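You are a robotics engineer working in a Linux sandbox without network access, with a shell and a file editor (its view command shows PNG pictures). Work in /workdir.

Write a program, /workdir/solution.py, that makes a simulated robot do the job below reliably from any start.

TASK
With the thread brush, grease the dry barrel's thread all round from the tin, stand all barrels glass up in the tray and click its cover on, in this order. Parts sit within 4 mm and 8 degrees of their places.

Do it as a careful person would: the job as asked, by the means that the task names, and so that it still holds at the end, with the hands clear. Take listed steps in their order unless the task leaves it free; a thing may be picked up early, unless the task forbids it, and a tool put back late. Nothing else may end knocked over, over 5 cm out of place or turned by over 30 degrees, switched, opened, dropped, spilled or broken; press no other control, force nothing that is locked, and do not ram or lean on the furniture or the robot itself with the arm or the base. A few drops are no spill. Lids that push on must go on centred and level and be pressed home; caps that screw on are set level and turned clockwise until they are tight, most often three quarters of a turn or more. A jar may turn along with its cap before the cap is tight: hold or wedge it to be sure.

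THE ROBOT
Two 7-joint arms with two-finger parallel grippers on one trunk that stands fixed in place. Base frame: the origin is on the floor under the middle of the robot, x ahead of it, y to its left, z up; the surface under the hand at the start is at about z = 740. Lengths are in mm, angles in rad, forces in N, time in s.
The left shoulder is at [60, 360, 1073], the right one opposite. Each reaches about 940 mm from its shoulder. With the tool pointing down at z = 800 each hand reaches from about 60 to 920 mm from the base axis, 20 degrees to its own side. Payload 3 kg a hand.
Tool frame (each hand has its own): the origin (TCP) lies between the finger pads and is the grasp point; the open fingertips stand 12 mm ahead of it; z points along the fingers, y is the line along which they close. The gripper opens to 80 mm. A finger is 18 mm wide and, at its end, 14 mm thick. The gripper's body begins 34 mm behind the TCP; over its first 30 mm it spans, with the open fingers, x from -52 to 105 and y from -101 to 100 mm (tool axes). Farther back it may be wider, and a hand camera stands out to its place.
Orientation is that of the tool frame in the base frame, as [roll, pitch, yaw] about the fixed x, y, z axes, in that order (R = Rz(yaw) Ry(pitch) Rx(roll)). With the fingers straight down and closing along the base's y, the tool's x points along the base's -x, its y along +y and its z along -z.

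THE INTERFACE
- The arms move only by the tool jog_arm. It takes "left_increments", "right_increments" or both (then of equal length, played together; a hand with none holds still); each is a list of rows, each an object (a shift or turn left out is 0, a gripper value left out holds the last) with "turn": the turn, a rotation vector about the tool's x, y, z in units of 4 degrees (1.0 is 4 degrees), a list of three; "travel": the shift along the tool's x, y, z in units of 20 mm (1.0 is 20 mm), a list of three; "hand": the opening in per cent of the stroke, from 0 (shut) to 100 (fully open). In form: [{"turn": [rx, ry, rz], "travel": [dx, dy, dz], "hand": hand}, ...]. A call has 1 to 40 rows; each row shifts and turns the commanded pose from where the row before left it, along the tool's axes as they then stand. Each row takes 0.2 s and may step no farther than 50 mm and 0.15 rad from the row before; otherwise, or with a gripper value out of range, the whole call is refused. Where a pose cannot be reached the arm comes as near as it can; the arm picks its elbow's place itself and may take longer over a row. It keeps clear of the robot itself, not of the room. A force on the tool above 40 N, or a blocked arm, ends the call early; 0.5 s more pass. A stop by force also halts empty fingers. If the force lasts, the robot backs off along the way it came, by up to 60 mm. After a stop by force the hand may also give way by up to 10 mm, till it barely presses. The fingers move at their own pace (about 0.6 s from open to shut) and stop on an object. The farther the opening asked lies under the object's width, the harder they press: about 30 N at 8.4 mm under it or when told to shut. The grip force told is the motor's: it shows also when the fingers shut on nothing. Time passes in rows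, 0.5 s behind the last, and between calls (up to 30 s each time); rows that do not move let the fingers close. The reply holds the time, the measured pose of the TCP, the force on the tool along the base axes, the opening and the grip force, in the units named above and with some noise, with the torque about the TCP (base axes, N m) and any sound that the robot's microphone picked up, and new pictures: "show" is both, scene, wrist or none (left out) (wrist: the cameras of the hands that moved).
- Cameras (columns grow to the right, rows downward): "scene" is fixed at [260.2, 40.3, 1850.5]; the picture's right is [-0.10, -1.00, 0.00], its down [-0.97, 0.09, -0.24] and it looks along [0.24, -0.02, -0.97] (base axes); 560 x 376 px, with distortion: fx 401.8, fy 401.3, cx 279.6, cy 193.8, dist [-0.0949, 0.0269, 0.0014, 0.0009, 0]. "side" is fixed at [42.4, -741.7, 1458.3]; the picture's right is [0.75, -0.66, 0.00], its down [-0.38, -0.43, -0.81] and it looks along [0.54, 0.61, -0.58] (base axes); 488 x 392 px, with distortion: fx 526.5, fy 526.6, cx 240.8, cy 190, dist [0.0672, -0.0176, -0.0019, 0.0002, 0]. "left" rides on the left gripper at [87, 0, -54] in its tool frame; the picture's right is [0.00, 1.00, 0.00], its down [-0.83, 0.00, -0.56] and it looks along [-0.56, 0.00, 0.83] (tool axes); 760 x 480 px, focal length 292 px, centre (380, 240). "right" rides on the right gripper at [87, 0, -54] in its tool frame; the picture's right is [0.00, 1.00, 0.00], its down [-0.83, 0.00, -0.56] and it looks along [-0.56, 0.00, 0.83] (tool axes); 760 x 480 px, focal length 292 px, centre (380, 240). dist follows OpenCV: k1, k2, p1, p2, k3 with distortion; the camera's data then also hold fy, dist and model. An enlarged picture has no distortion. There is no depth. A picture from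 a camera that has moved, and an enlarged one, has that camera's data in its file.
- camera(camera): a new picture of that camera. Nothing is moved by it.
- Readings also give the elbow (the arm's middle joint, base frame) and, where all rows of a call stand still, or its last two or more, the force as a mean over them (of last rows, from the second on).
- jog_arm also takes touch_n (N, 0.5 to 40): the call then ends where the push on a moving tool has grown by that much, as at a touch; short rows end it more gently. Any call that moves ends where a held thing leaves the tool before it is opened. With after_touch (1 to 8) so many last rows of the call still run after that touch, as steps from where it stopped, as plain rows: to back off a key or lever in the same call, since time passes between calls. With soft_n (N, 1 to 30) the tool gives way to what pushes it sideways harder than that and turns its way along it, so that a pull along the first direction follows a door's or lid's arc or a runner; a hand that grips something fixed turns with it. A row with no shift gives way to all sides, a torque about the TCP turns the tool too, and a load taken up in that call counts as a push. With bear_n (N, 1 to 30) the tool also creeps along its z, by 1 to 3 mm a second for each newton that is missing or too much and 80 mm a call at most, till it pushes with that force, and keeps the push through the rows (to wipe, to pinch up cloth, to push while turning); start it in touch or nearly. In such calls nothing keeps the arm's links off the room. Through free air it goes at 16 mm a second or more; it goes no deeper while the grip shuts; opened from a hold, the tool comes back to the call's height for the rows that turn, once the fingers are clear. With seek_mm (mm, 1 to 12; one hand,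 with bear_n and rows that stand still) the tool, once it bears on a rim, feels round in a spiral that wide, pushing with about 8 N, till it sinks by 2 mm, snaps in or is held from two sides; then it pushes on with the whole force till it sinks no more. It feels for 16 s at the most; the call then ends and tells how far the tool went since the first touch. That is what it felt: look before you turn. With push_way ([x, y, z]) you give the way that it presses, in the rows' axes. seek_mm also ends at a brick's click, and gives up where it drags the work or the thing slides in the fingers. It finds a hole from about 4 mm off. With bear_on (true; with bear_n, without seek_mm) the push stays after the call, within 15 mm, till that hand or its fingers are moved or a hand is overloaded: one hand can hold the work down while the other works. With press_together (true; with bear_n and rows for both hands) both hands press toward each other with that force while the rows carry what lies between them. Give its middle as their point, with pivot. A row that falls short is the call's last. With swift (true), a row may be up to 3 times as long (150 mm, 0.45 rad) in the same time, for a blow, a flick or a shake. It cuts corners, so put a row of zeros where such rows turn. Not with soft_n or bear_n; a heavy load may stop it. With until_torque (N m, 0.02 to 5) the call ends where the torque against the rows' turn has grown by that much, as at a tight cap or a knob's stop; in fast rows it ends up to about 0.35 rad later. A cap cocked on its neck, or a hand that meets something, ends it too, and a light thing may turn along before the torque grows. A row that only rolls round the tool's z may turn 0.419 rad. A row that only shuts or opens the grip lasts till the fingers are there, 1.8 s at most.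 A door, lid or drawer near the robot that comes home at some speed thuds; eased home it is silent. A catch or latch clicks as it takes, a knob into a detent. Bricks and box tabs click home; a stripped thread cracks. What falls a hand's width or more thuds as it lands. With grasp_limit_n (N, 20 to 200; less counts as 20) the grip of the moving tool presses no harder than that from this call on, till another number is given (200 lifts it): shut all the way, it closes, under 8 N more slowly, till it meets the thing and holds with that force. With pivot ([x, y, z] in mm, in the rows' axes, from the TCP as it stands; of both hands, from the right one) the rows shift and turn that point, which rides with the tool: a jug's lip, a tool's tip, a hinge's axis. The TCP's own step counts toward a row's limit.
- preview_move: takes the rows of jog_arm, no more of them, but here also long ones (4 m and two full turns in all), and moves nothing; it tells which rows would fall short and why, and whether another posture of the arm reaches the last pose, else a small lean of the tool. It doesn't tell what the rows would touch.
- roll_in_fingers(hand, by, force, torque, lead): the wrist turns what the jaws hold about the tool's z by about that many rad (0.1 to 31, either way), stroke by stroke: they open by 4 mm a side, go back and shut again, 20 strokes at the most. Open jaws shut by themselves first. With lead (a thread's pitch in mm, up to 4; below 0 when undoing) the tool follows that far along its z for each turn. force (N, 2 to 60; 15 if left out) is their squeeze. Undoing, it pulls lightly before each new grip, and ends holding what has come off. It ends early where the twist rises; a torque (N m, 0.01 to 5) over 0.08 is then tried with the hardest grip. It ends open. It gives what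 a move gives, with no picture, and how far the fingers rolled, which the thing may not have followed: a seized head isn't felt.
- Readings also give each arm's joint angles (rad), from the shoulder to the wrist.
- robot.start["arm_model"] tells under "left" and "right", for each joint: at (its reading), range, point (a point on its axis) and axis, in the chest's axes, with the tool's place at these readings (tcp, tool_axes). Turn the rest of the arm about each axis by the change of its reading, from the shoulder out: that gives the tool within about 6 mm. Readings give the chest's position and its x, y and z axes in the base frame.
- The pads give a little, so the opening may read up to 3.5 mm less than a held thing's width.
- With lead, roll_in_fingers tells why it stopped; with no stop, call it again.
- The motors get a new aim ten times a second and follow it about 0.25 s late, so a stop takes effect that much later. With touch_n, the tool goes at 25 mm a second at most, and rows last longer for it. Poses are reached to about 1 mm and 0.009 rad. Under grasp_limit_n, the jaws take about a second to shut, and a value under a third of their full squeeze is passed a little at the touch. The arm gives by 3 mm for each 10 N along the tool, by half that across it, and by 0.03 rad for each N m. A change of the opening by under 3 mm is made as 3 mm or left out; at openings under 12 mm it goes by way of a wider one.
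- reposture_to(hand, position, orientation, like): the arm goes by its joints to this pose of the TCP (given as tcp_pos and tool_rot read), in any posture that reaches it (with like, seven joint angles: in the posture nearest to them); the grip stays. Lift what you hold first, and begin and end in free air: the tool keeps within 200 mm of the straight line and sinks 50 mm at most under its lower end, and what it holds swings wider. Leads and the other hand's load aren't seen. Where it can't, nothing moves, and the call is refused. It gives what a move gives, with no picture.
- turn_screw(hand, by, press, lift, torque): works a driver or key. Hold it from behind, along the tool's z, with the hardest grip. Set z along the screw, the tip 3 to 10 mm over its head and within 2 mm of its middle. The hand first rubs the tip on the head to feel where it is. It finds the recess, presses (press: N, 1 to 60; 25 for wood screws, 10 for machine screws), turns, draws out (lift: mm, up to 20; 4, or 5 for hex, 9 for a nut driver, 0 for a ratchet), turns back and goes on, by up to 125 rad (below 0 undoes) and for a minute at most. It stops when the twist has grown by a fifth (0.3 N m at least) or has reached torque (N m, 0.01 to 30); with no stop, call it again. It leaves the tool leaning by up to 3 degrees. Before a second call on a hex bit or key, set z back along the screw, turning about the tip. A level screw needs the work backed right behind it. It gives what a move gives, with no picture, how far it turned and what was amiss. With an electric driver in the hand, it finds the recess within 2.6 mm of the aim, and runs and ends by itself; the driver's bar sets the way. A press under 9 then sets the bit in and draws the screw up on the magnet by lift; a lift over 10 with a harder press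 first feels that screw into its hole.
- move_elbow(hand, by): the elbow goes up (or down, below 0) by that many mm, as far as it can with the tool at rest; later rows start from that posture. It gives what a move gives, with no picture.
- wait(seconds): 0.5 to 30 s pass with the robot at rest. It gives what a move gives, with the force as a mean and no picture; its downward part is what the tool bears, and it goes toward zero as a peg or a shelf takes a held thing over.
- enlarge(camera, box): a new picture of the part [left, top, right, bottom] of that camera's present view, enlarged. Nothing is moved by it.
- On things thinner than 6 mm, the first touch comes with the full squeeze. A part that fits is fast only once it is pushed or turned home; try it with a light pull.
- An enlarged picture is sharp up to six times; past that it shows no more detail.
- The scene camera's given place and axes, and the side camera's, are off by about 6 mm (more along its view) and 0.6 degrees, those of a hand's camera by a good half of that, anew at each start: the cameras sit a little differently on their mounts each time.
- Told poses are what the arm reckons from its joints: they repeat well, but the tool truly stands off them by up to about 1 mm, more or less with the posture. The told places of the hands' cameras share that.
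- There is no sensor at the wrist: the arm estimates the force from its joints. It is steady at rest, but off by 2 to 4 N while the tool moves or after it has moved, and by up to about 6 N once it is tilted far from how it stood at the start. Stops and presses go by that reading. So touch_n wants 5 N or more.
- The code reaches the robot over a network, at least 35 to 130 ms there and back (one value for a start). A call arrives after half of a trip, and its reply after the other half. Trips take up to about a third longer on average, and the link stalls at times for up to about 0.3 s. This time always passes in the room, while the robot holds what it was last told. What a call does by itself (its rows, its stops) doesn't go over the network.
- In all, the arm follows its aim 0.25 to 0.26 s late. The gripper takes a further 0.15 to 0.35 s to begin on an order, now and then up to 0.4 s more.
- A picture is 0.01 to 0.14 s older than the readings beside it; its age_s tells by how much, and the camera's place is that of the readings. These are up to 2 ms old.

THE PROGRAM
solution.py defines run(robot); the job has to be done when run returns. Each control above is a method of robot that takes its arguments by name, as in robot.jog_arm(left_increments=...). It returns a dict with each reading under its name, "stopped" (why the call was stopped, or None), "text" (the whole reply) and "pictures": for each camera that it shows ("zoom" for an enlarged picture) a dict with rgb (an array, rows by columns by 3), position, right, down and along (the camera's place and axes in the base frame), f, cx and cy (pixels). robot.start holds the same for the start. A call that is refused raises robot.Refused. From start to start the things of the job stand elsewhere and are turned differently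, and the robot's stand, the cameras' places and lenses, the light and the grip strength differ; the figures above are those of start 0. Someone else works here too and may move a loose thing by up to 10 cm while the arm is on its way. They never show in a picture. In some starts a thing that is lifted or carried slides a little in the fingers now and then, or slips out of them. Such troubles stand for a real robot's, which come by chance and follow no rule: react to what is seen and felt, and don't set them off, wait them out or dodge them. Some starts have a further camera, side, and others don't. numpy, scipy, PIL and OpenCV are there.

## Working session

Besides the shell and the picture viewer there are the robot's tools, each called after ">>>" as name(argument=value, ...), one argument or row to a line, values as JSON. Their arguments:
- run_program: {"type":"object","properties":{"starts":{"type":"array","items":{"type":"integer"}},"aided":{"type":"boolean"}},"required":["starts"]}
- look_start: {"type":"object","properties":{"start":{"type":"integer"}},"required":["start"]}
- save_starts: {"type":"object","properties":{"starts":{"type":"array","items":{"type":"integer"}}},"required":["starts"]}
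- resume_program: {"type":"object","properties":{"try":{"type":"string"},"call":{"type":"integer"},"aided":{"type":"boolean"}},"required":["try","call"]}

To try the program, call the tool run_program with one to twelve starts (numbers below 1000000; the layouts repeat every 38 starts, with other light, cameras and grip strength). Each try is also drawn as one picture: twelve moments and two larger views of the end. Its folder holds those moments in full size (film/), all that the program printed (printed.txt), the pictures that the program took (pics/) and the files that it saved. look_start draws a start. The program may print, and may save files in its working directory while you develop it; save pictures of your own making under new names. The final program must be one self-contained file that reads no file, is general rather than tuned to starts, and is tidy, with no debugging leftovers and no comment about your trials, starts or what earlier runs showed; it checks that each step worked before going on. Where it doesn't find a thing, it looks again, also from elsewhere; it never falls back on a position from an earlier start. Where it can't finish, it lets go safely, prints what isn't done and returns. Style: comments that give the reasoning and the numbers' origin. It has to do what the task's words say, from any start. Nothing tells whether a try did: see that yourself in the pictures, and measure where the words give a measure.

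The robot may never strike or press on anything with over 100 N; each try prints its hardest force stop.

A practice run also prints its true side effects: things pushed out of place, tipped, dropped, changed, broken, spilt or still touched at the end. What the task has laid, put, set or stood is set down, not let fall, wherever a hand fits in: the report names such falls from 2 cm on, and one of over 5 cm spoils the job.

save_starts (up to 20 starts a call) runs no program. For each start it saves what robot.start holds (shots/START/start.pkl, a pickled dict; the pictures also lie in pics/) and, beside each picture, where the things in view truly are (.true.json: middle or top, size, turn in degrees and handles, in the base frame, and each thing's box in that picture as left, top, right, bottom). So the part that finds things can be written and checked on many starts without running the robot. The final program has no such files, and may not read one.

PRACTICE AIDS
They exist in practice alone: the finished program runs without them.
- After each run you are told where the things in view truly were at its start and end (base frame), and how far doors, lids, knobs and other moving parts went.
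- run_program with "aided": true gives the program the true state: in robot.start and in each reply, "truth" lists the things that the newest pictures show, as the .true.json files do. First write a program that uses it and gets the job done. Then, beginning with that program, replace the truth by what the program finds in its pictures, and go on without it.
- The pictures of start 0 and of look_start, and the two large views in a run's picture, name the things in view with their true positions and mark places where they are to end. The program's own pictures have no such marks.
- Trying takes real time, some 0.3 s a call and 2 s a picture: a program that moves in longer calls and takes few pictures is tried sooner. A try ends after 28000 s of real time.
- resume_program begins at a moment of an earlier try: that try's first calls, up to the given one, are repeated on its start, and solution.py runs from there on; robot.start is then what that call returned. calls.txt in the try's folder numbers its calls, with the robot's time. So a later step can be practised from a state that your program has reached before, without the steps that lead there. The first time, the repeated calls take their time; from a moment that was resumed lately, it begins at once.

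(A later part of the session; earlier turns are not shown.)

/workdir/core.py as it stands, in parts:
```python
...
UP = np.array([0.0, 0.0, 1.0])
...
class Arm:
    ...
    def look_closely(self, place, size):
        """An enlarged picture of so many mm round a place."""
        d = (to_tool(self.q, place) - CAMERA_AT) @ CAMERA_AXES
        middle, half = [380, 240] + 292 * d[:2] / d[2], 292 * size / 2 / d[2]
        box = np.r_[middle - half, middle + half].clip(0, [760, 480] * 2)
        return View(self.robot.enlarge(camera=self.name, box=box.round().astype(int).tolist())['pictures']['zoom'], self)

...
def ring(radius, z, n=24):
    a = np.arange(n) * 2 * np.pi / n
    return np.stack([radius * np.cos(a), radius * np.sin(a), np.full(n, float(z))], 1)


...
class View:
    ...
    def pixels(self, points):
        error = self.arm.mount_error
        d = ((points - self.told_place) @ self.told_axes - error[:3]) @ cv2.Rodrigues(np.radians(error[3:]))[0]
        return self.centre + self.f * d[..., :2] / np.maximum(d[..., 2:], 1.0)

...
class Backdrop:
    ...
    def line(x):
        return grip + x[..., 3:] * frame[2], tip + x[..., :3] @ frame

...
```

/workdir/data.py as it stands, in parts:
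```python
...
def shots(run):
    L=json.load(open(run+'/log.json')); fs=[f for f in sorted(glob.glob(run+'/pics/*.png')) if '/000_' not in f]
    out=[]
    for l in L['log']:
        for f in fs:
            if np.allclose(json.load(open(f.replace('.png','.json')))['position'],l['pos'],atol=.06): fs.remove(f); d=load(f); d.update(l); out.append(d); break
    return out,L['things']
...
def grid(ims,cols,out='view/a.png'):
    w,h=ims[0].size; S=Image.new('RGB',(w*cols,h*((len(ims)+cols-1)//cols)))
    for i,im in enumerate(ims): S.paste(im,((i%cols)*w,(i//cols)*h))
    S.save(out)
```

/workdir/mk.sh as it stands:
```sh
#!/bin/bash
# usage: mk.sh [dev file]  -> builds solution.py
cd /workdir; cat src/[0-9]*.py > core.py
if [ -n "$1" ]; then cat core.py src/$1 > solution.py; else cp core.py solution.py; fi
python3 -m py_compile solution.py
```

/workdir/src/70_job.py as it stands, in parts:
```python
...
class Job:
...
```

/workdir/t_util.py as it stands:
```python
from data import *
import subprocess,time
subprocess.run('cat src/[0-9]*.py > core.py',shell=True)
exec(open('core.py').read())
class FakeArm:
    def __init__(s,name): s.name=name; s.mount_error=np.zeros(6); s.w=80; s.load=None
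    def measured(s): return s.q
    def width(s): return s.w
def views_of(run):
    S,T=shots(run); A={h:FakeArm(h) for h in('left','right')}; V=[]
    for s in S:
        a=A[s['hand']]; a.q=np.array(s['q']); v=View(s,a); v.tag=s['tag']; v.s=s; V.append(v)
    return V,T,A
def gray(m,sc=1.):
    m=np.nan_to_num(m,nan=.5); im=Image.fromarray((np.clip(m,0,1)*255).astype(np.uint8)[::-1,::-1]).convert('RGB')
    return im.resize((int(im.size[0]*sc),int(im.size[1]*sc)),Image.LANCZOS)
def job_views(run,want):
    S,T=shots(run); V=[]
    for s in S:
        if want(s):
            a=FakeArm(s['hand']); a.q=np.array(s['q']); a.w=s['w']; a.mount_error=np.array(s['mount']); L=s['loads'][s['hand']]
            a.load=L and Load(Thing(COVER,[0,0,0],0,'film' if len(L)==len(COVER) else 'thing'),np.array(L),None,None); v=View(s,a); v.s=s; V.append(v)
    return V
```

```bash
cd /workdir && tail -n +251 src/70_job.py; cat src/dev_log.py rep.py show.sh t6.py
```

```text
        q = pose(brush.at([BRUSH_GRIP, 0, 0])[0], yaw + wrap(brush.yaw - yaw), BRUSH_LEAN)
        q[2] = max(q[2], ground_under(self.scene.mat, q[:3]) + tip_depth(BRUSH_LEAN) + 1.5)
        self.travel(arm, at_height(q, HOVER + 15))
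        self.take(arm, brush, q, 7.5, HOVER + 15)
        self.note_brush_line(to_tool(q, brush.at([[BRUSH_GRIP, 0, 0], [BRUSH_HALF, 0, 0]])))

    def note_brush_line(self, line):
        """Note how the brush lies in the hand, and with it the pose that lays it level on its rest."""
        self.brush_line, home = line, self.brush_home
        q = self.brush_pose(home.at([BRUSH_HALF, 0, 0])[0], 0, wrap(home.yaw - 0.8) + 0.8)
        self.right.load = self.right.load._replace(back_to=q)

    def brush_pose(self, tip, elevation, yaw=np.pi / 2):
        """The right hand's pose that puts the brush's tip there, pointing up by the elevation."""
        grip, end = self.brush_line
        way = unit(end - grip)
        return pose_for(tip, end, yaw, elevation + np.arctan2(way[2], -way[0]))

    def roll_to(self, yaw, turn=0.4):
        self.left.move(pose(self.work_place, yaw), turn=turn)
        self.check_hold(self.left)

    def nearer_first(self, rolls):
        return sorted(rolls, key=lambda roll: abs(roll - self.left.q[3]))

    def measure_brush(self):
        """Show the brush to the left camera from both sides, for it pivots in the fingers under 3 N."""
        arm = self.right
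        self.travel(arm, self.brush_pose(self.foot + [0, -40, 10], 0.05))
        self.check_hold(arm)
        views = []
        for roll in self.nearer_first(ROLL):
            self.roll_to(roll)
            views.append(self.left.look())
        line = find_brush_line(views, *to_room(arm.q, self.brush_line))
        if line is None:
            raise Trouble('the brush is not to be seen in the hand')
        self.note_brush_line(to_tool(arm.q, line))
        tuft = line[1] - np.arange(3, 12)[:, None] * unit(line[1] - line[0])
        return mean([mean(view.sample('cream', tuft)) for view in views])

    def dip(self, deeper):
        arm, tin = self.right, self.scene.tin
        self.travel(arm, pose(tin.place + [-60, 10, 135], np.pi / 2))
        if not tin.refine([arm.look()]):
            raise Trouble('the tin is not where it was')
        above = self.brush_pose(tin.place + 60 * UP, -0.78)
        arm.move(above, moved(above, -35 * UP), rest=0)
        arm.go(moved(above, (GREASE_LEVEL - 1.5 - deeper - 60) * UP), step=3, rest=2, touch_n=10)
        arm.move(above, rest=0)

    def load_brush(self):
        """Dip till the tuft is cream: its blue is 0.6 of its green when dry, and 0.8 with grease on."""
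        for deeper in (0, 1.5, 3):
            self.dip(deeper)
            cream = self.measure_brush()
            print('   cream', cream)
            if cream > 0.68:
                return
        raise Trouble('the brush takes up no grease')

    def stroke(self, side, height):
        """Lay the tuft's side against the thread and roll the barrel past it by more than half a turn."""
        def beside(gap, past):
            return self.brush_pose(self.foot + [side * gap, past, height], 0.14)

        def force_at(gap):
            self.right.move(beside(gap, 5), step=8, rest=3)
            return -side * self.right.reply['left_wrist_force'][0]
        self.right.move(beside(24, -30), beside(24, 5), rest=0)
        try:
            for roll in self.nearer_first(ROLL)[::-1]:
                # The tuft touches at 17 mm from the axis and gives by 0.6 N/mm. It needs about 3 N to stay
                # in touch all the way round, which the left arm reads well while it rests.
                free, gap = force_at(24), 13.0
                while (push := force_at(gap) - free) < 2.6 and gap > 9.5:
                    gap -= min((3.2 - push) / 0.6, 2)
                print('   contact', side, round(gap, 1), round(push, 1), round(free, 1))
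                if push < 1.5:
                    raise Trouble('the brush does not touch the thread')
                self.roll_to(roll, turn=0.11)
        finally:
            self.right.move(beside(24, 5), beside(24, -30), rest=0)
        self.check_hold(self.right)

    def coat_is_whole(self):
        """Turn the barrel before the right camera, which keeps clear of the left hand's sweep."""
        self.travel(self.right, pose(self.foot + [0, -150, 15], np.pi / 2, 0.52), opening=80)
        views = []
        for roll in np.linspace(*self.nearer_first((1.2, -3.7)), 5):
            self.roll_to(roll)
            views.append(self.right.look_closely(self.foot + 14 * UP, 70))
        # An even coat reads 0.85 or more, a thin patch under 0.8 and a bare one under 0.3. Light alone
        # may pull the reading down, so less is asked of each further coat.
        self.coats += 1
        print('   coat', thinnest_coat(views, self.foot))
        return thinnest_coat(views, self.foot) > max(0.88 - 0.08 * self.coats, 0.6)

    def grease(self):
        scene = self.scene
        self.work_place = scene.work_place()
        self.take_dry_barrel()
        self.travel(self.left, pose(self.work_place, ROLL[0]))
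        self.foot = self.work_place - (TIPS_OVER_FOOT + 12) * UP
        if self.rows_to_brush:
            self.take_brush()
            print('   cream', self.measure_brush())
        while self.rows_to_brush:
            self.load_brush()
            for side in (-1, 1):
                self.stroke(side, self.rows_to_brush[0])
            self.rows_to_brush.pop(0)
        self.put_back(self.right)
        if not self.coat_is_whole():
            self.rows_to_brush = list(THREAD_ROWS)
            raise Trouble('the thread is not greased all round')
        self.greased = True
        self.park(self.right)
        barrel = self.left.load.thing
        plans = scene.deliveries(self.left, barrel, self.left.load.back_to, scene.pockets(self.arms) + scene.stands(barrel))
        self.deliver(self.first_feasible(plans))

    def tidy_brush(self):
        """Lay the brush back on its rest if it has fallen or been moved."""
        if np.linalg.norm(self.scene.brush.place - self.brush_home.place) > 15:
            self.park(self.left)
            self.take_brush()
            self.put_back(self.right)

    # ---- the cover -------------------------------------------------------
    def look_round(self, arm, thing):
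        views = []
        for q in self.scene.viewpoints(arm, thing):
            self.travel(arm, q, opening=80)
            views.append(arm.look())
        return views

    def take_cover(self):
        """Measure tray and cover with the hand that is to join them, take the cover, and return the plan."""
        scene = self.scene
        arm = self.first_feasible(plan for arm in self.arms for plan in scene.cover_plans(arm)).arm
        views = self.look_round(arm, scene.tray)
        if glass_in_pockets(views, scene.tray).min() < 0.4:
            raise Trouble('a pocket shows no glass')
        if not scene.tray.refine(scene.hide_seated(views)):
            raise Trouble('the tray is not where it was')
        if not scene.cover.refine(self.look_round(arm, scene.cover)):
            raise Trouble('the cover is not where it was')
        plan = self.first_feasible(scene.cover_plans(arm))
        self.travel(arm, at_height(plan.take, HOVER), opening=WIDE)
        if not scene.cover.is_in_place([arm.look()]):
            raise Trouble('the cover has been moved')
        self.take(arm, scene.cover, plan.take, 21.5, COVER_HOVER)
        return plan

    def lay_cover_on(self, arm, put):
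        self.travel(arm, at_height(put, COVER_HOVER))
        self.check_hold(arm)
        self.check_tray(arm, 0)
        # Within 2.5 mm of its place the cover drops over the tray and rests 1.3 mm short of home.
        # Farther off it lands on the tray's top, where pressing would wedge it: feel for the place first.
        arm.move(moved(put, 16 * UP), step=5, touch_n=9, rest=0)
        arm.go(moved(put, -2 * UP), step=2, touch_n=8)
        print('   touch', (arm.q - put)[2].round(1), (arm.measured() - put)[:3].round(1))
        if self.holds(arm) and arm.q[2] > put[2] + 1.7:
            arm.seek(25, 6)
            print('   seek', arm.clicked(), (arm.measured() - put)[:3].round(1))
            self.closed = arm.clicked()
        self.check_hold(arm)

    def regrip_cover(self, arm, put):
        """Feel for its top with open fingers and take its ridge anew; the hand's height then tells the cover's."""
        arm.move(opening=60, rest=4)
        arm.go(at_height(arm.q, put[2] - 5), step=2, touch_n=8)
        arm.move(moved(arm.measured(), 2 * UP))
        arm.move(opening=0, rest=6)
        print('   regrip', (arm.measured() - put)[:3].round(1))
        self.check_hold(arm)

    def close_tray(self):
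        _, arm, _, put, _ = self.take_cover()

        def rides_high():
            return not self.closed and arm.measured()[2] > put[2] + 2.5
        try:
            self.lay_cover_on(arm, put)
        except Trouble:
            if self.holds(arm) or apart(arm.q, put) > 15:
                raise
        # It may have slipped out onto the tray, or have slid in the fingers and only seem high.
        if rides_high() or not self.holds(arm):
            self.regrip_cover(arm, put)
        if rides_high():
            arm.move(at_height(arm.q, COVER_HOVER + 10), step=10)
            raise Trouble('the cover does not go over the tray')
        # It clicks at 10 to 20 N; the second push stays under the arm's limit of 40.
        for force in (24, 37):
            if not self.closed:
                arm.go(at_height(arm.q, put[2] - 22), step=1.5, touch_n=force)
                self.closed = arm.clicked()
                print('   pressed', self.closed, (arm.measured() - put)[:3].round(1), arm.reading('wrist_force'))
        # Clicked or not, it is not lifted again now, for the tray could come with it.
        self.cover_is_on = True
        arm.go(at_height(arm.q, put[2]), step=3)
        self.release(arm)

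    # ---- the whole -------------------------------------------------------
    def work(self):
        if not self.greased:
            self.grease()
        self.tidy_brush()
        for _ in range(3 * len(POCKETS)):
            if self.scene.barrels:
                self.seat_next()
        self.close_tray()

    def seated_count(self):
        return self.scene.filled.sum() if self.scene else 0

    def progress(self):
        return self.greased + self.seated_count() - len(self.rows_to_brush)

    def undone(self):
        steps = [(self.greased, 'greasing the dry barrel'),
                 (self.seated_count() == len(POCKETS), 'standing all barrels in the tray'),
                 (self.closed, 'clicking the cover on')]
        return [step for done, step in steps if not done]


def run(robot):
    job = Job(robot)
    # Whatever goes wrong, the answer is the same: empty the hands, look at everything anew, go on.
    stuck, best = 0, job.progress()
    while stuck < PATIENCE and not job.cover_is_on:
        try:
            job.clear_hands()
            job.survey((0, 20, -20)[stuck % 3])
            job.work()
        except (Trouble, robot.Refused) as trouble:
            print('Starting over from a fresh look:', trouble)
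        stuck, best = (0, job.progress()) if job.progress() > best else (stuck + 1, best)
    try:
        job.clear_hands()
    except (Trouble, robot.Refused) as trouble:
        print('The arms could not be drawn aside:', trouble)
        for arm in job.arms:
            with suppress(Trouble, robot.Refused):
                job.let_go(arm)
    print('Not done: ' + ', '.join(job.undone()) if job.undone() else 'The job is done.')

import json,sys,traceback
_run=run
class Spy:
    def __init__(s,robot): s.r=robot; s.start=robot.start; s.Refused=robot.Refused; s.n=0; s.log=[]; s.T=list(robot.start.get('truth',[])); s.t=0
    def __getattr__(s,k):
        f=getattr(s.r,k)
        def g(**a):
            r=f(**a); s.n+=1; s.t=r.get('t',s.t)
            if k=='jog_arm':
                note=[l for l in r['text'].split('\n') if 'heard' in l or 'out of reach' in l]
                if note or r['stopped']: print('  #',s.n,stack(),r['stopped'],note)
            s.last=r
            return r
        return g
def stack(): return '>'.join(f.name for f in traceback.extract_stack() if f.name in Job.__dict__ and f.name!='work')
def looker(_look):
  def look(self,*a):
    v=_look(self,*a); s=self.robot; job=s.job
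    s.log.append(dict(tag=stack(),n=s.n,hand=self.name,truth=s.last.get('truth',[]),pos=v.told_place.tolist(),q=v.q.tolist(),w=self.width(),mount=self.mount_error.tolist(),
        qs={a.name:a.measured().tolist() for a in job.arms},loads={a.name:a.load and a.load.points.tolist() for a in job.arms},filled=job.scene and job.scene.filled.tolist()))
    json.dump(dict(log=s.log,things=[]),open('log.json','w'))
    if self.load:
        mid=to_room(v.q,self.load.points).mean(0) ; T=s.last.get('truth',[])
        T=[t for t in T if ('barrel' if isinstance(self.load.thing,Barrel) else 'brush' if self.load.width<10 else 'cover') in t['name']]
        if T:
            t=min(T,key=lambda t:np.linalg.norm(mid-t['centre'])); exp=mid+(UP*-4.33*0 if 0 else 0)
            if isinstance(self.load.thing,Barrel): P=to_room(v.q,self.load.points); exp=(P[:24].mean(0)+P[48:].mean(0))/2
            print('   held',s.n,t['name'][:9],((t['centre']-exp)@axes(v.q)).round(1),'tilt',t['tilt'])
    return v
  return look
Arm.look=looker(Arm.look); Arm.look_closely=looker(Arm.look_closely)
_init=Job.__init__
def init(self,robot): _init(self,robot); robot.job=self
Job.__init__=init
_ff=Job.first_feasible
def ff(self,plans):
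    plans=sorted(plans,key=lambda p:p.cost); p=_ff(self,plans); print('plan',self.robot.n,'t',round(self.robot.t),stack().split('>')[0],[i for i,x in enumerate(plans) if x is p][0],p.arm.name,round(p.cost,1),p.take[:5].round(1).tolist(),p.put[:5].round(1).tolist()); return p
Job.first_feasible=ff
_lower=Job.lower
def lower(self,arm,q): h=_lower(self,arm,q); print('   lower',round(h,1),arm.reading('wrist_force')); return h
Job.lower=lower
_go=Arm.go
def go(self,*a,**k):
    ok=_go(self,*a,**k); e=self.measured()-(a[-1] if a else self.q)
    with open('drift.txt','a') as f: print(self.robot.n,self.name[0],stack().split('>')[-1],e[:3].round(1),(e[3:]*1000).round(),self.reading('wrist_force'),self.width(),file=f)
    return ok
Arm.go=go
def run(robot):
    import contextlib
    with open('out.txt','w',buffering=1) as f, contextlib.redirect_stdout(f): _run(Spy(robot))
import sys,glob,re,os,json
import numpy as np
for d in sorted(glob.glob(f'runs/{sys.argv[1]}_*'),key=lambda d:int(d.split('start')[1])):
    if not os.path.exists(d+'/out.txt'): print(d,'no out'); continue
    L=open(d+'/out.txt').read().split('\n'); g=lambda k:[l.split(k)[1].strip() for l in L if l.strip().startswith(k)]
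    print('==',d[5:],'cream',[round(float(x),2) for x in g('cream')],'coat',[round(float(x),2) for x in g('coat')],'tuft',min([float(x.split()[-1]) for x in g('tuft')] or [0]),'low',' '.join(x.split()[0].replace("*","*"+x.split()[-1]) for x in g("lower")))
    print('   ',[l.strip() for l in L if l.startswith(('   touch','   seek','   pressed'))],'inplace',min([float(x.split()[1]) for x in g('inplace')] or [0]),max([float(x.split()[2]) for x in g('inplace')] or [0]))
    for l in L:
        if l.startswith('   held'):
            v=np.array(re.search(r'\[(.*)\]',l)[1].split(),float)
            if np.abs(v).max()>(3 if 'cover' not in l else 9): print(l[:90])
        elif l.startswith('  #'):
            if 'close_tray stopped' in l and 'as much' in l: pass
            elif 'as much as was asked' not in l or 'heard' in l or 'lower' not in l: print(re.sub(r'; the commanded pose[^\[]*| \(the readings[^)]*\)|the force on the tool ','',l)[:210])
        elif l.startswith('plan'):
            w=l.split()
            if w[5]!='0' or float(w[7])>5: print(l[:130])
        elif l and not l.startswith('   '): print(l[:200])
for d in runs/$1_*; do echo == $d; grep -v "^   held\|elbow\|^left\|^l$\|^le$\|^lef$\|^$\|contact\|tuft\|inplace\|elbow left\|elbow right\|^plan.*seat_next\|lower stopped\|   lower -\?[01]\." $d/out.txt | sed 's/; the commanded pose[^\[]*//; s/the force on the tool changed by as much as was asked/touch/; s/Starting over from a fresh look/>>/' | cut -c1-150; done
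from data import *
import sys
ims=[]
for r in sys.argv[1:]:
    S,_=shots('runs/'+r)
    S=[s for s in S if s['tag'].endswith('coat_is_whole')]
    print([s['n'] for s in S])
    ims+=[Image.fromarray(s['rgb']).resize((240,240)) for s in S]
grid(ims,5)
```

```bash
cd /workdir && ./mk.sh dev_log.py && wc -l solution.py
```

```text
1599 solution.py
```

>>> run_program(
  starts=[77],
  aided=true,
)

```text
start 77: the program ran to its end; ended at 1204 s after 564 calls; force stops 0; side effects: none; picture: runs/041_start77/film.png
truly, at the start (base frame, mm): thread brush middle [570.0, -195.0, 774.0], turned 90.0 degrees; dry barrel middle [508.0, -169.0, 770.0], turned 128.0 degrees; small blister tray middle [793.0, -234.0, 763.0], turned -89.0 degrees; finished barrel middle [667.0, -81.0, 770.0], turned 109.0 degrees; finished barrel middle [577.0, -9.0, 770.0], turned -152.0 degrees; finished barrel middle [770.0, 167.0, 770.0], turned -98.0 degrees; finished barrel middle [787.0, -88.0, 770.0], turned -14.0 degrees; finished barrel middle [561.0, 48.0, 770.0], turned -52.0 degrees; finished barrel middle [816.0, 125.0, 770.0], turned -46.0 degrees; finished barrel middle [736.0, -60.0, 770.0], turned -74.0 degrees; small clear cover middle [734.0, -534.0, 762.0], turned 94.0 degrees; grease tin middle [654.0, -207.0, 762.0], turned -96.0 degrees; lot hole plate middle [725.0, 65.0, 754.0], turned -94.0 degrees
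truly, at the end (base frame, mm): thread brush middle [571.0, -195.0, 774.0], turned 90.0 degrees; finished barrel middle [819.0, -303.0, 774.0], turned 111.0 degrees; small blister tray middle [794.0, -235.0, 763.0], turned -89.0 degrees; finished barrel middle [819.0, -257.0, 774.0], turned -155.0 degrees; finished barrel middle [772.0, -258.0, 774.0], turned -156.0 degrees; finished barrel middle [772.0, -213.0, 774.0], turned -15.0 degrees; finished barrel middle [817.0, -168.0, 774.0], turned -62.0 degrees; finished barrel middle [773.0, -304.0, 774.0], turned -153.0 degrees; finished barrel middle [772.0, -169.0, 774.0], turned -69.0 degrees; dry barrel middle [817.0, -213.0, 774.0], turned 123.0 degrees; small clear cover middle [794.0, -235.0, 790.0], turned 91.0 degrees
```

```bash
cd /workdir && python3 rep.py 041; grep contact runs/041_start77/out.txt
```

```text
== 041_start77 cream [0.61, 0.81, 0.82, 0.8, 0.82, 0.82, 0.81, 0.83, 0.83] coat [0.61, 0.7, 0.7] tuft 0.75 low 3.0 0.2 3.9 0.3 3.5 0.2 -0.5 0.2 0.2 0.3 0.7 -0.1 -0.5 0.1 12.8 *-0.3
    ['touch 0.0 [0.5 0.1 0.9]', 'pressed True [ 1.5  0.7 -0.5] [-0.5 -1.2  1.6]'] inplace 1.0 1.0
Starting over from a fresh look: the thread is not greased all round
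Starting over from a fresh look: the thread is not greased all round
Starting over from a fresh look: a barrel is not where it was
  # 533 seat_next>deliver stopped in row 5 (right hand): it sank and bears again, or is held from two sides[]
   held 556 small cle [ -1.    0.3 -10. ] tilt 0
The job is done.
   contact -1 11.0 2.7 0.8
   contact -1 11.0 2.7 1.3
   contact 1 11.0 3.2 -1.4
   contact 1 9.7 3.0 0.4
   contact -1 9.7 3.4 0.0
   contact -1 11.7 2.7 -0.6
   contact 1 13.0 2.8 -1.8
   contact 1 11.2 3.3 -1.4
   contact -1 11.0 2.9 -0.8
   contact -1 11.3 2.6 -0.4
   contact 1 10.3 3.1 0.4
   contact 1 11.8 2.9 -0.9
   contact -1 11.0 2.8 0.1
   contact -1 11.0 2.7 0.9
   contact 1 11.0 2.9 -0.7
   contact 1 13.0 2.6 0.3
   contact -1 9.5 2.9 -1.2
   contact -1 11.8 3.4 0.0
   contact 1 11.0 2.9 -0.3
   contact 1 9.8 3.3 0.2
   contact -1 11.0 2.9 1.0
   contact -1 9.8 3.1 -1.0
   contact 1 11.0 3.0 -0.9
   contact 1 11.2 3.1 0.1
```

View /workdir/runs/041_start77/film.png

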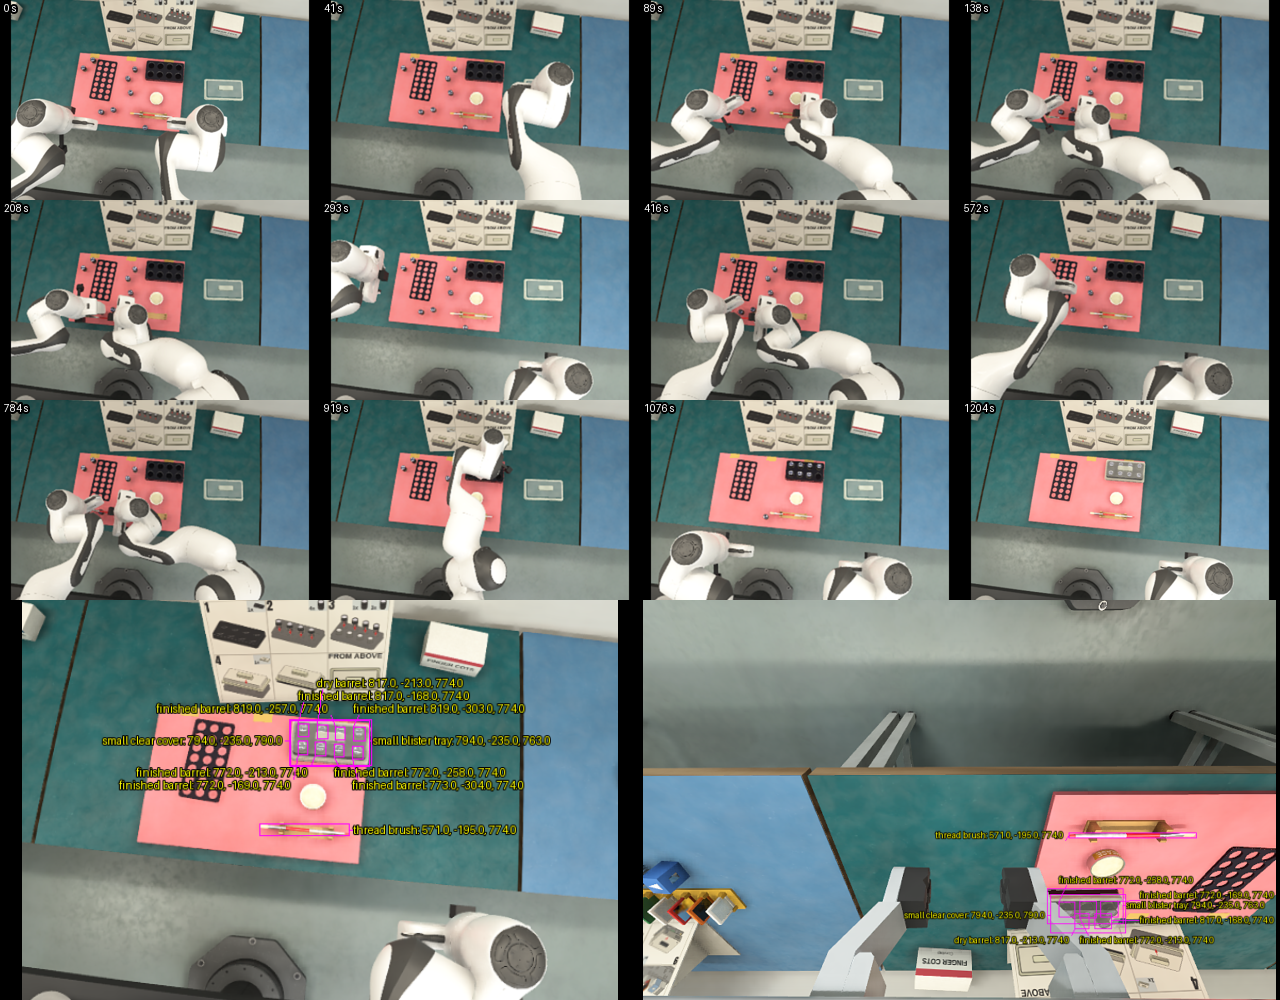

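```bash
cd /workdir && python3 t6.py 041_start77; grep "held" runs/041_start77/out.txt | head -70; cat t4.py
```

```text
[110, 112, 114, 116, 118, 233, 235, 237, 239, 241, 361, 363, 365, 367, 369]
   held 39 dry barre [ 0.6  0.9 -0.1] tilt 0
   held 41 dry barre [ 1.1 -0.5  0.4] tilt 0
   held 43 thread br [-0.6 -0.2  0.7] tilt 22
   held 49 dry barre [ 0.9 -0.9  0.3] tilt 0
   held 51 dry barre [ 0.4  0.7 -0.1] tilt 0
   held 74 thread br [-2.1  0.3 -0.2] tilt 20
   held 80 dry barre [0.1 0.2 0.1] tilt 0
   held 82 dry barre [ 1.1 -0.7  0.6] tilt 0
   held 163 dry barre [-0.1  0.2 -0.1] tilt 0
   held 165 dry barre [ 0.2 -1.   0.1] tilt 0
   held 167 thread br [-0.5 -0.   1.3] tilt 23
   held 173 dry barre [ 0.4 -0.6 -0. ] tilt 0
   held 175 dry barre [-0.4  1.   0.3] tilt 0
   held 198 thread br [-0.6 -0.2  0.4] tilt 21
   held 204 dry barre [-0.4  0.7  0. ] tilt 0
   held 206 dry barre [-0.1 -0.9 -0.2] tilt 0
   held 288 dry barre [-1.   1.  -0.3] tilt 1
   held 290 dry barre [-1.8 -1.2 -0.1] tilt 1
   held 292 thread br [-1.4 -0.2  0.9] tilt 22
   held 298 dry barre [-1.  -0.6 -0. ] tilt 1
   held 300 dry barre [-1.7  0.8  0.2] tilt 1
   held 324 thread br [-1.6  0.3  0.2] tilt 22
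   held 330 dry barre [-1.4  0.2  0.4] tilt 1
   held 332 dry barre [-2.  -0.2  0.1] tilt 1
   held 390 dry barre [-1.   0.  -0.4] tilt 0
   held 404 finished  [-1.   0.1  0. ] tilt 0
   held 418 finished  [-0.7  0.3  0.2] tilt 1
   held 432 finished  [-1.   0.1 -0. ] tilt 1
   held 446 finished  [-1.1  0.3  0.5] tilt 0
   held 460 finished  [-0.9 -0.4 -0.9] tilt 1
   held 474 finished  [-0.6 -0.3 -0.5] tilt 0
   held 529 finished  [-3.   0.1 -0.3] tilt 0
  # 533 seat_next>deliver stopped in row 5 (right hand): it sank and bears again, or is held from two sides; the commanded pose is now the measured one []
   held 556 small cle [ -1.    0.3 -10. ] tilt 0
from t_util import *
import sys
ims=[]
for run in sorted(sum([glob.glob(f'runs/{p}_*') for p in sys.argv[1:]],[])):
  V=job_views(run,lambda s:s['tag'].endswith('coat_is_whole'))
  for k in range(len(V)//5):
    W=V[len(V)%5+5*k:][:5]; foot=np.array(W[0].s['qs']['left'][:3])-35*UP
    for v in W: g=cv2.GaussianBlur(v.s['rgb'][...,1].astype(float),(0,0),.7)+1; v.maps['gb']=g*(1-v.maps['cream']); v.maps['g']=g
    def patches(kind,shift):
        return np.array([[[mean(v.sample(kind,side_points(v,foot+shift,UP,row+np.arange(0,5,.25),a+np.linspace(-.15,.15,7))[0]),0,0.) for a in(-.48,-.16,.16,.48)] for row in(6.5,13.5)] for v in W])
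    lift=max(range(-4,4),key=lambda l:patches('gb',l*UP).mean()); B=patches('gb',lift*UP); G=patches('g',lift*UP)
    R=B/np.median(B,axis=(1,2),keepdims=True); R2=R/np.median(R,0); Q=B/G
    print(run[5:],'lift',lift,'B',np.median(B,axis=(1,2)).round(),'relview',R.min().round(2),'relpos',R2.min().round(2),'rows',np.median(R,axis=(0,2)),'ratio',Q.min().round(3),np.median(Q).round(3),(Q.min()/np.median(Q)).round(2))
    ims.append(Image.fromarray(np.hstack([np.clip(cv2.GaussianBlur(np.nan_to_num(v.sample('gb',side_points(v,foot,UP,np.arange(25,0,-.5),np.linspace(-.9,.9,40))[0])).reshape(50,40),(0,0),1)/np.median(B)*150,0,255) for v in W]).astype(np.uint8)).resize((400,100)).convert('RGB'))
grid(ims,3)
```

View /workdir/view/a.png

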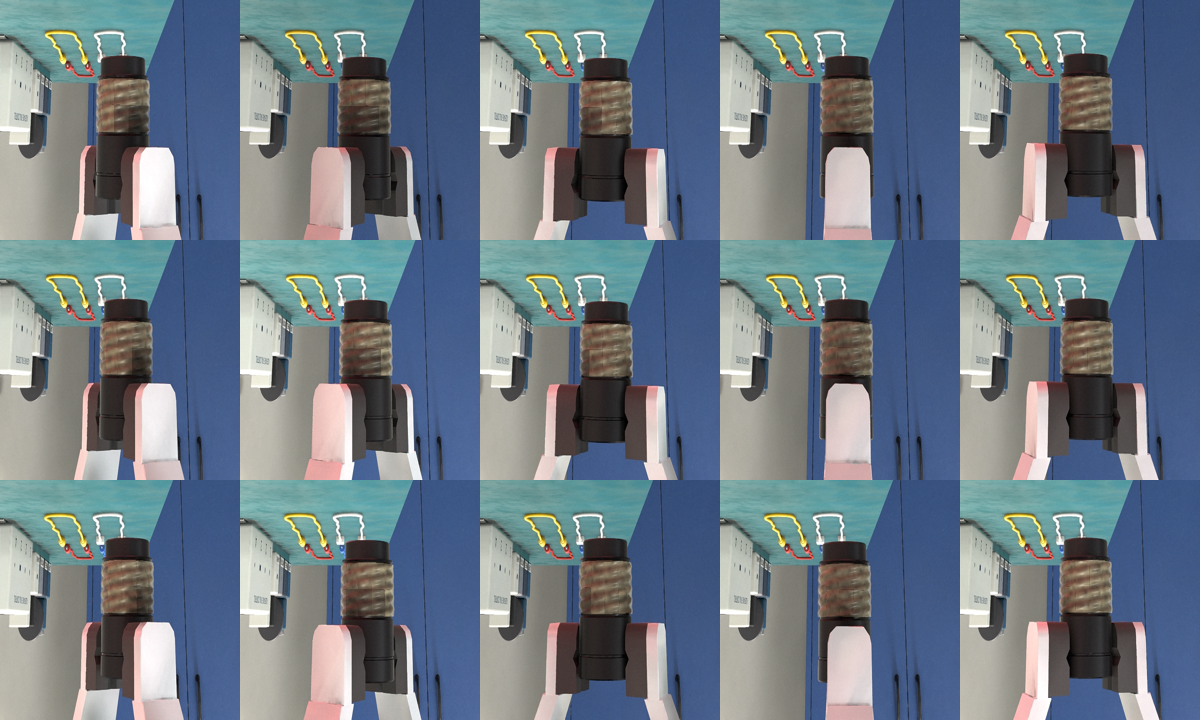

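```bash
cd /workdir && cat > src/dev_s.py <<'EOF'

_roll=Job.roll_to
def roll_to(self,yaw,turn=0.4):
    if turn>0.2: return _roll(self,yaw,turn)
    y0=self.left.q[3]
    for k,y in enumerate(np.linspace(y0,yaw,5)):
        if k: _roll(self,y,turn)
        print('   F',round(y,1),self.left.reply['left_wrist_force'],self.left.reply['right_wrist_force'] if k else '')
        if k in (0,2,4) and (yaw<y0 or k==4): self.left.look_closely(self.foot+14*UP,70)
Job.roll_to=roll_to
_coat=Job.coat_is_whole
def coat(self):
    _coat(self); raise SystemExit
Job.coat_is_whole=coat
_run2=run
def run(robot):
    try: _run2(robot)
    except SystemExit: pass
EOF
cat src/dev_log.py src/dev_s.py > src/dev_tmp.py; ./mk.sh dev_tmp.py; for d in runs/031_* runs/038_*; do echo $d $(grep contact $d/out.txt | awk '{printf "%s/%s ", $3,$4}') $(grep "  coat" $d/out.txt | awk '{printf "c%.2f ",$2}'); done
```

```text
runs/031_start105 c0.82
runs/031_start111 c0.95
runs/031_start42 c0.96
runs/031_start76 c0.79
runs/031_start82 c0.86
runs/031_start85 c0.75
runs/031_start90 c0.56 c0.74
runs/031_start91 c0.88
runs/031_start92 c0.89
runs/031_start93 c0.87
runs/031_start96 c0.94
runs/031_start98 c0.94
runs/038_start128 9.0/2.6 12.0/3.1 9.5/3.5 13.0/3.5 9.0/3.6 13.0/3.1 11.0/2.7 11.2/3.0 11.8/2.8 13.0/3.4 11.0/2.6 9.0/2.7 11.0/2.6 13.0/2.9 11.0/2.6 13.0/2.6 c-0.11 c0.89
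```

>>> run_program(
  starts=[77],
  aided=true,
)

```text
start 77: the program ran to its end; ended at 346 s after 184 calls; force stops 0; side effects: tu dry is still touched; picture: runs/042_start77/film.png
truly, at the start (base frame, mm): thread brush middle [570.0, -195.0, 774.0], turned 90.0 degrees; dry barrel middle [508.0, -169.0, 770.0], turned 128.0 degrees; small blister tray middle [793.0, -234.0, 763.0], turned -89.0 degrees; finished barrel middle [667.0, -81.0, 770.0], turned 109.0 degrees; finished barrel middle [577.0, -9.0, 770.0], turned -152.0 degrees; finished barrel middle [770.0, 167.0, 770.0], turned -98.0 degrees; finished barrel middle [787.0, -88.0, 770.0], turned -14.0 degrees; finished barrel middle [561.0, 48.0, 770.0], turned -52.0 degrees; finished barrel middle [816.0, 125.0, 770.0], turned -46.0 degrees; finished barrel middle [736.0, -60.0, 770.0], turned -74.0 degrees; small clear cover middle [734.0, -534.0, 762.0], turned 94.0 degrees; grease tin middle [654.0, -207.0, 762.0], turned -96.0 degrees; lot hole plate middle [725.0, 65.0, 754.0], turned -94.0 degrees
truly, at the end (base frame, mm): thread brush middle [570.0, -195.0, 774.0], turned 90.0 degrees; dry barrel middle [543.0, 94.0, 843.0], turned -161.0 degrees; small blister tray middle [793.0, -234.0, 763.0], turned -89.0 degrees; finished barrel middle [667.0, -81.0, 770.0], turned 109.0 degrees; finished barrel middle [577.0, -9.0, 770.0], turned -152.0 degrees; finished barrel middle [770.0, 167.0, 770.0], turned -98.0 degrees; finished barrel middle [787.0, -88.0, 770.0], turned -14.0 degrees; finished barrel middle [561.0, 48.0, 770.0], turned -52.0 degrees; finished barrel middle [816.0, 125.0, 770.0], turned -46.0 degrees; finished barrel middle [736.0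, -60.0, 770.0], turned -74.0 degrees; small clear cover middle [734.0, -534.0, 762.0], turned 94.0 degrees; grease tin middle [654.0, -207.0, 762.0], turned -96.0 degrees; lot hole plate middle [725.0, 65.0, 754.0], turned -94.0 degrees
```

```bash
cd /workdir && grep -v "held" runs/042_start77/out.txt | cut -c1-120; cat > t10.py <<'EOF'
from data import *
import sys
S,_=shots('runs/'+sys.argv[1])
A=[s for s in S if 'stroke' in s['tag']]+[s for s in S if s['tag'].endswith('coat_is_whole')]
print([s['n'] for s in A])
grid([Image.fromarray(s['rgb']).resize((300,300)) for s in A],4)
EOF
python3 t10.py 042_start77
```

```text
plan 23 t 43 grease 0 left 0.1 [508.7, -170.2, 787.0, -1.5, 0.0] [544.0, 94.0, 860.0, 0.0, 0.0]
Starting over from a fresh look: a barrel is not where it was
plan 47 t 104 grease 0 left 0.1 [531.2, -149.3, 787.0, -0.1, 0.0] [544.0, 94.0, 860.0, 0.0, 0.0]
   tuft [ 0.7 -0.1 -0.2  0.4] 0.79
   cream 0.6158704492780898
   tuft [ 0.3 -0.2  3.8  2.1] 0.76
   cream 0.8196540673573812
   contact -1 10.2 3.2 0.7
   F 0.6 [0.2, -2.4, -1.2] 
   F -0.3 [3.6, -1.5, 0.1] [-3.4, -0.1, 0.0]
   F -1.2 [3.6, -1.8, -2.2] [-3.4, 0.2, 0.1]
   F -2.1 [2.7, -1.5, -3.1] [-3.6, 0.8, 0.7]
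   F -3.0 [4.7, -2.4, -1.2] [-3.5, 0.4, 0.6]
   contact -1 11.2 2.8 1.5
   F -3.0 [4.7, -2.4, -1.2] 
   F -2.1 [3.5, -1.2, -1.5] [-3.4, -1.8, 0.7]
   F -1.2 [4.2, 0.5, -1.1] [-2.3, -2.5, -0.4]
   F -0.3 [4.8, 0.1, -0.3] [-3.5, -2.4, -0.6]
   F 0.6 [5.1, -0.4, -1.6] [-1.9, -2.4, -0.1]
   contact 1 9.0 3.0 -1.9
   F 0.6 [5.1, -0.4, -1.6] 
   F -0.3 [-1.1, -1.9, -1.0] [5.5, -2.2, 0.1]
   F -1.2 [-3.2, -1.1, -3.2] [5.7, -2.1, 0.3]
   F -2.1 [-1.5, 0.2, -2.5] [3.9, -1.7, 1.3]
   F -3.0 [-2.7, -0.2, -0.7] [4.3, -1.2, 1.6]
   contact 1 11.0 3.2 -1.6
   F -3.0 [-2.7, -0.2, -0.7] 
   F -2.1 [-1.5, -3.6, -0.6] [5.0, -0.7, 0.3]
   F -1.2 [-3.2, -2.6, -1.2] [3.4, 0.9, 1.0]
   F -0.3 [-2.4, -0.8, -0.7] [3.6, 0.8, -0.1]
   F 0.6 [-3.2, -2.4, -2.9] [3.4, 0.6, -0.8]
   tuft [-0.6  0.9  3.5  0.2] 0.76
   cream 0.8160016536712646
   contact -1 9.5 2.8 0.5
   F -3.0 [0.1, -2.0, -0.3] 
   F -2.1 [4.0, 0.4, -1.3] [-4.0, -0.5, -0.3]
   F -1.2 [3.6, -0.4, -1.3] [-3.8, -1.5, -0.4]
   F -0.3 [4.5, -1.0, -1.3] [-4.2, -1.1, -0.2]
   F 0.6 [2.6, -0.7, 0.0] [-4.5, -1.5, -0.3]
   contact -1 11.2 2.7 -0.6
   F 0.6 [2.6, -0.7, 0.0] 
   F -0.3 [5.1, -1.7, -1.3] [-4.5, -0.8, -0.9]
   F -1.2 [3.6, -2.4, -2.9] [-3.4, -0.3, -1.2]
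   F -2.1 [2.8, -2.0, -2.5] [-1.7, -1.4, -0.9]
   F -3.0 [2.9, -2.5, -2.1] [-1.8, -0.5, 0.5]
   contact 1 11.7 2.9 -0.2
   F -3.0 [2.9, -2.5, -2.1] 
   F -2.1 [-1.2, -3.5, -2.8] [3.9, -0.7, -0.1]
   F -1.2 [-2.0, -2.2, -0.1] [4.4, 0.9, -0.7]
   F -0.3 [-2.4, -1.6, -1.1] [4.2, 0.3, -0.2]
   F 0.6 [-2.5, -2.9, -3.0] [4.2, 0.8, 0.1]
   contact 1 11.5 2.7 -0.0
   F 0.6 [-2.5, -2.9, -3.0] 
   F -0.3 [-3.6, -2.4, -3.2] [3.3, -0.9, -0.5]
   F -1.2 [-1.8, -1.5, -2.3] [2.8, -1.1, -0.6]
   F -2.1 [-2.4, -1.2, -1.3] [2.5, -2.4, -1.0]
   F -3.0 [-3.9, -0.6, -1.4] [3.4, -2.7, -1.7]
  # 171 grease>put_back>lower>lower stopped in row 10 (right hand): the force on the tool changed by as much as was aske
   lower 2.9 [ 0.  -1.9  1.8]
   coat -0.40430458366992816
[81, 84, 87, 95, 102, 105, 108, 116, 137, 141, 144, 147, 157, 161, 164, 167, 176, 178, 180, 182, 184]
```

View /workdir/view/a.png

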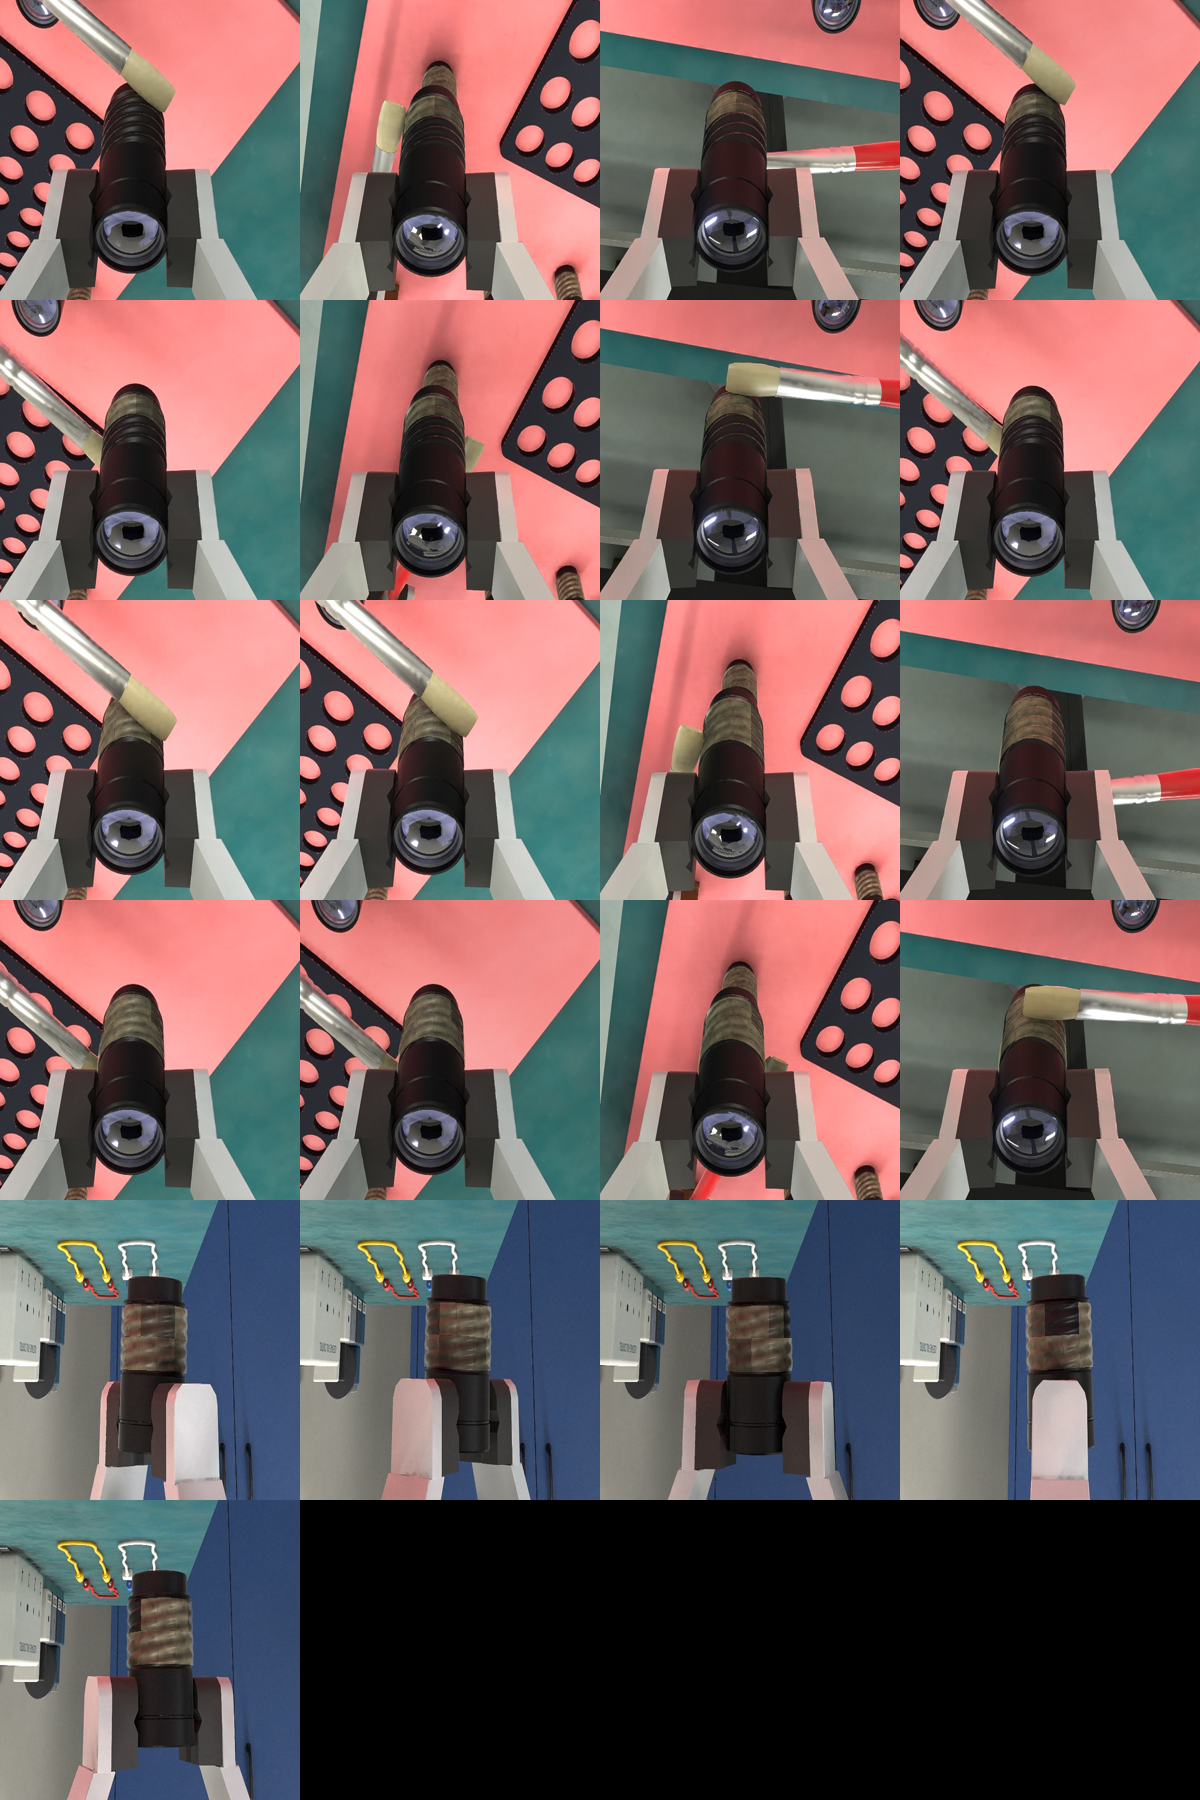

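```bash
cd /workdir && cat t_util.py; cat > t11.py <<'EOF'
from t_util import *
import sys
V=job_views('runs/'+sys.argv[1],lambda s:'stroke' in s['tag'])
ims=[]
for i,v in enumerate(V):
    foot=np.array(v.s['qs']['left'][:3])-35*UP
    side=(-1,1)[(i//4)%2]; h=(9.5,16.5)[i//8]
    im=cv2.resize(v.s['rgb'],(400,400)); k=400/v.s['rgb'].shape[0]
    for dz,c in((0,(255,0,0)),(-4,(0,0,255)),(4,(0,255,0))):
        P=np.array([foot+[side*16.5,y,h+dz+(y-5)*.14] for y in (5,-14,-50)])
        u=(v.pixels(P)+.5)*k
        for a,b in zip(u,u[1:]): cv2.line(im,tuple(a.astype(int)),tuple(b.astype(int)),c,1)
        for a in u: cv2.circle(im,tuple(a.astype(int)),2,c,-1)
    for z in (5,12.5,20):
        for a in (v.pixels(foot+ring(12,z,36))+.5)*k: cv2.circle(im,tuple(a.astype(int)),0,(255,255,0),-1)
    ims.append(Image.fromarray(im[40:300]))
grid(ims,4)
EOF
python3 t11.py 042_start77
```

```text
from data import *
import subprocess,time
subprocess.run('cat src/[0-9]*.py > core.py',shell=True)
exec(open('core.py').read())
class FakeArm:
    def __init__(s,name): s.name=name; s.mount_error=np.zeros(6); s.w=80; s.load=None
    def measured(s): return s.q
    def width(s): return s.w
def views_of(run):
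    S,T=shots(run); A={h:FakeArm(h) for h in('left','right')}; V=[]
    for s in S:
        a=A[s['hand']]; a.q=np.array(s['q']); v=View(s,a); v.tag=s['tag']; v.s=s; V.append(v)
    return V,T,A
def gray(m,sc=1.):
    m=np.nan_to_num(m,nan=.5); im=Image.fromarray((np.clip(m,0,1)*255).astype(np.uint8)[::-1,::-1]).convert('RGB')
    return im.resize((int(im.size[0]*sc),int(im.size[1]*sc)),Image.LANCZOS)
def job_views(run,want):
    S,T=shots(run); V=[]
    for s in S:
        if want(s):
            a=FakeArm(s['hand']); a.q=np.array(s['q']); a.w=s['w']; a.mount_error=np.array(s['mount']); L=s['loads'][s['hand']]
            a.load=L and Load(Thing(COVER,[0,0,0],0,'film' if len(L)==len(COVER) else 'thing'),np.array(L),None,None); v=View(s,a); v.s=s; V.append(v)
    return V
```

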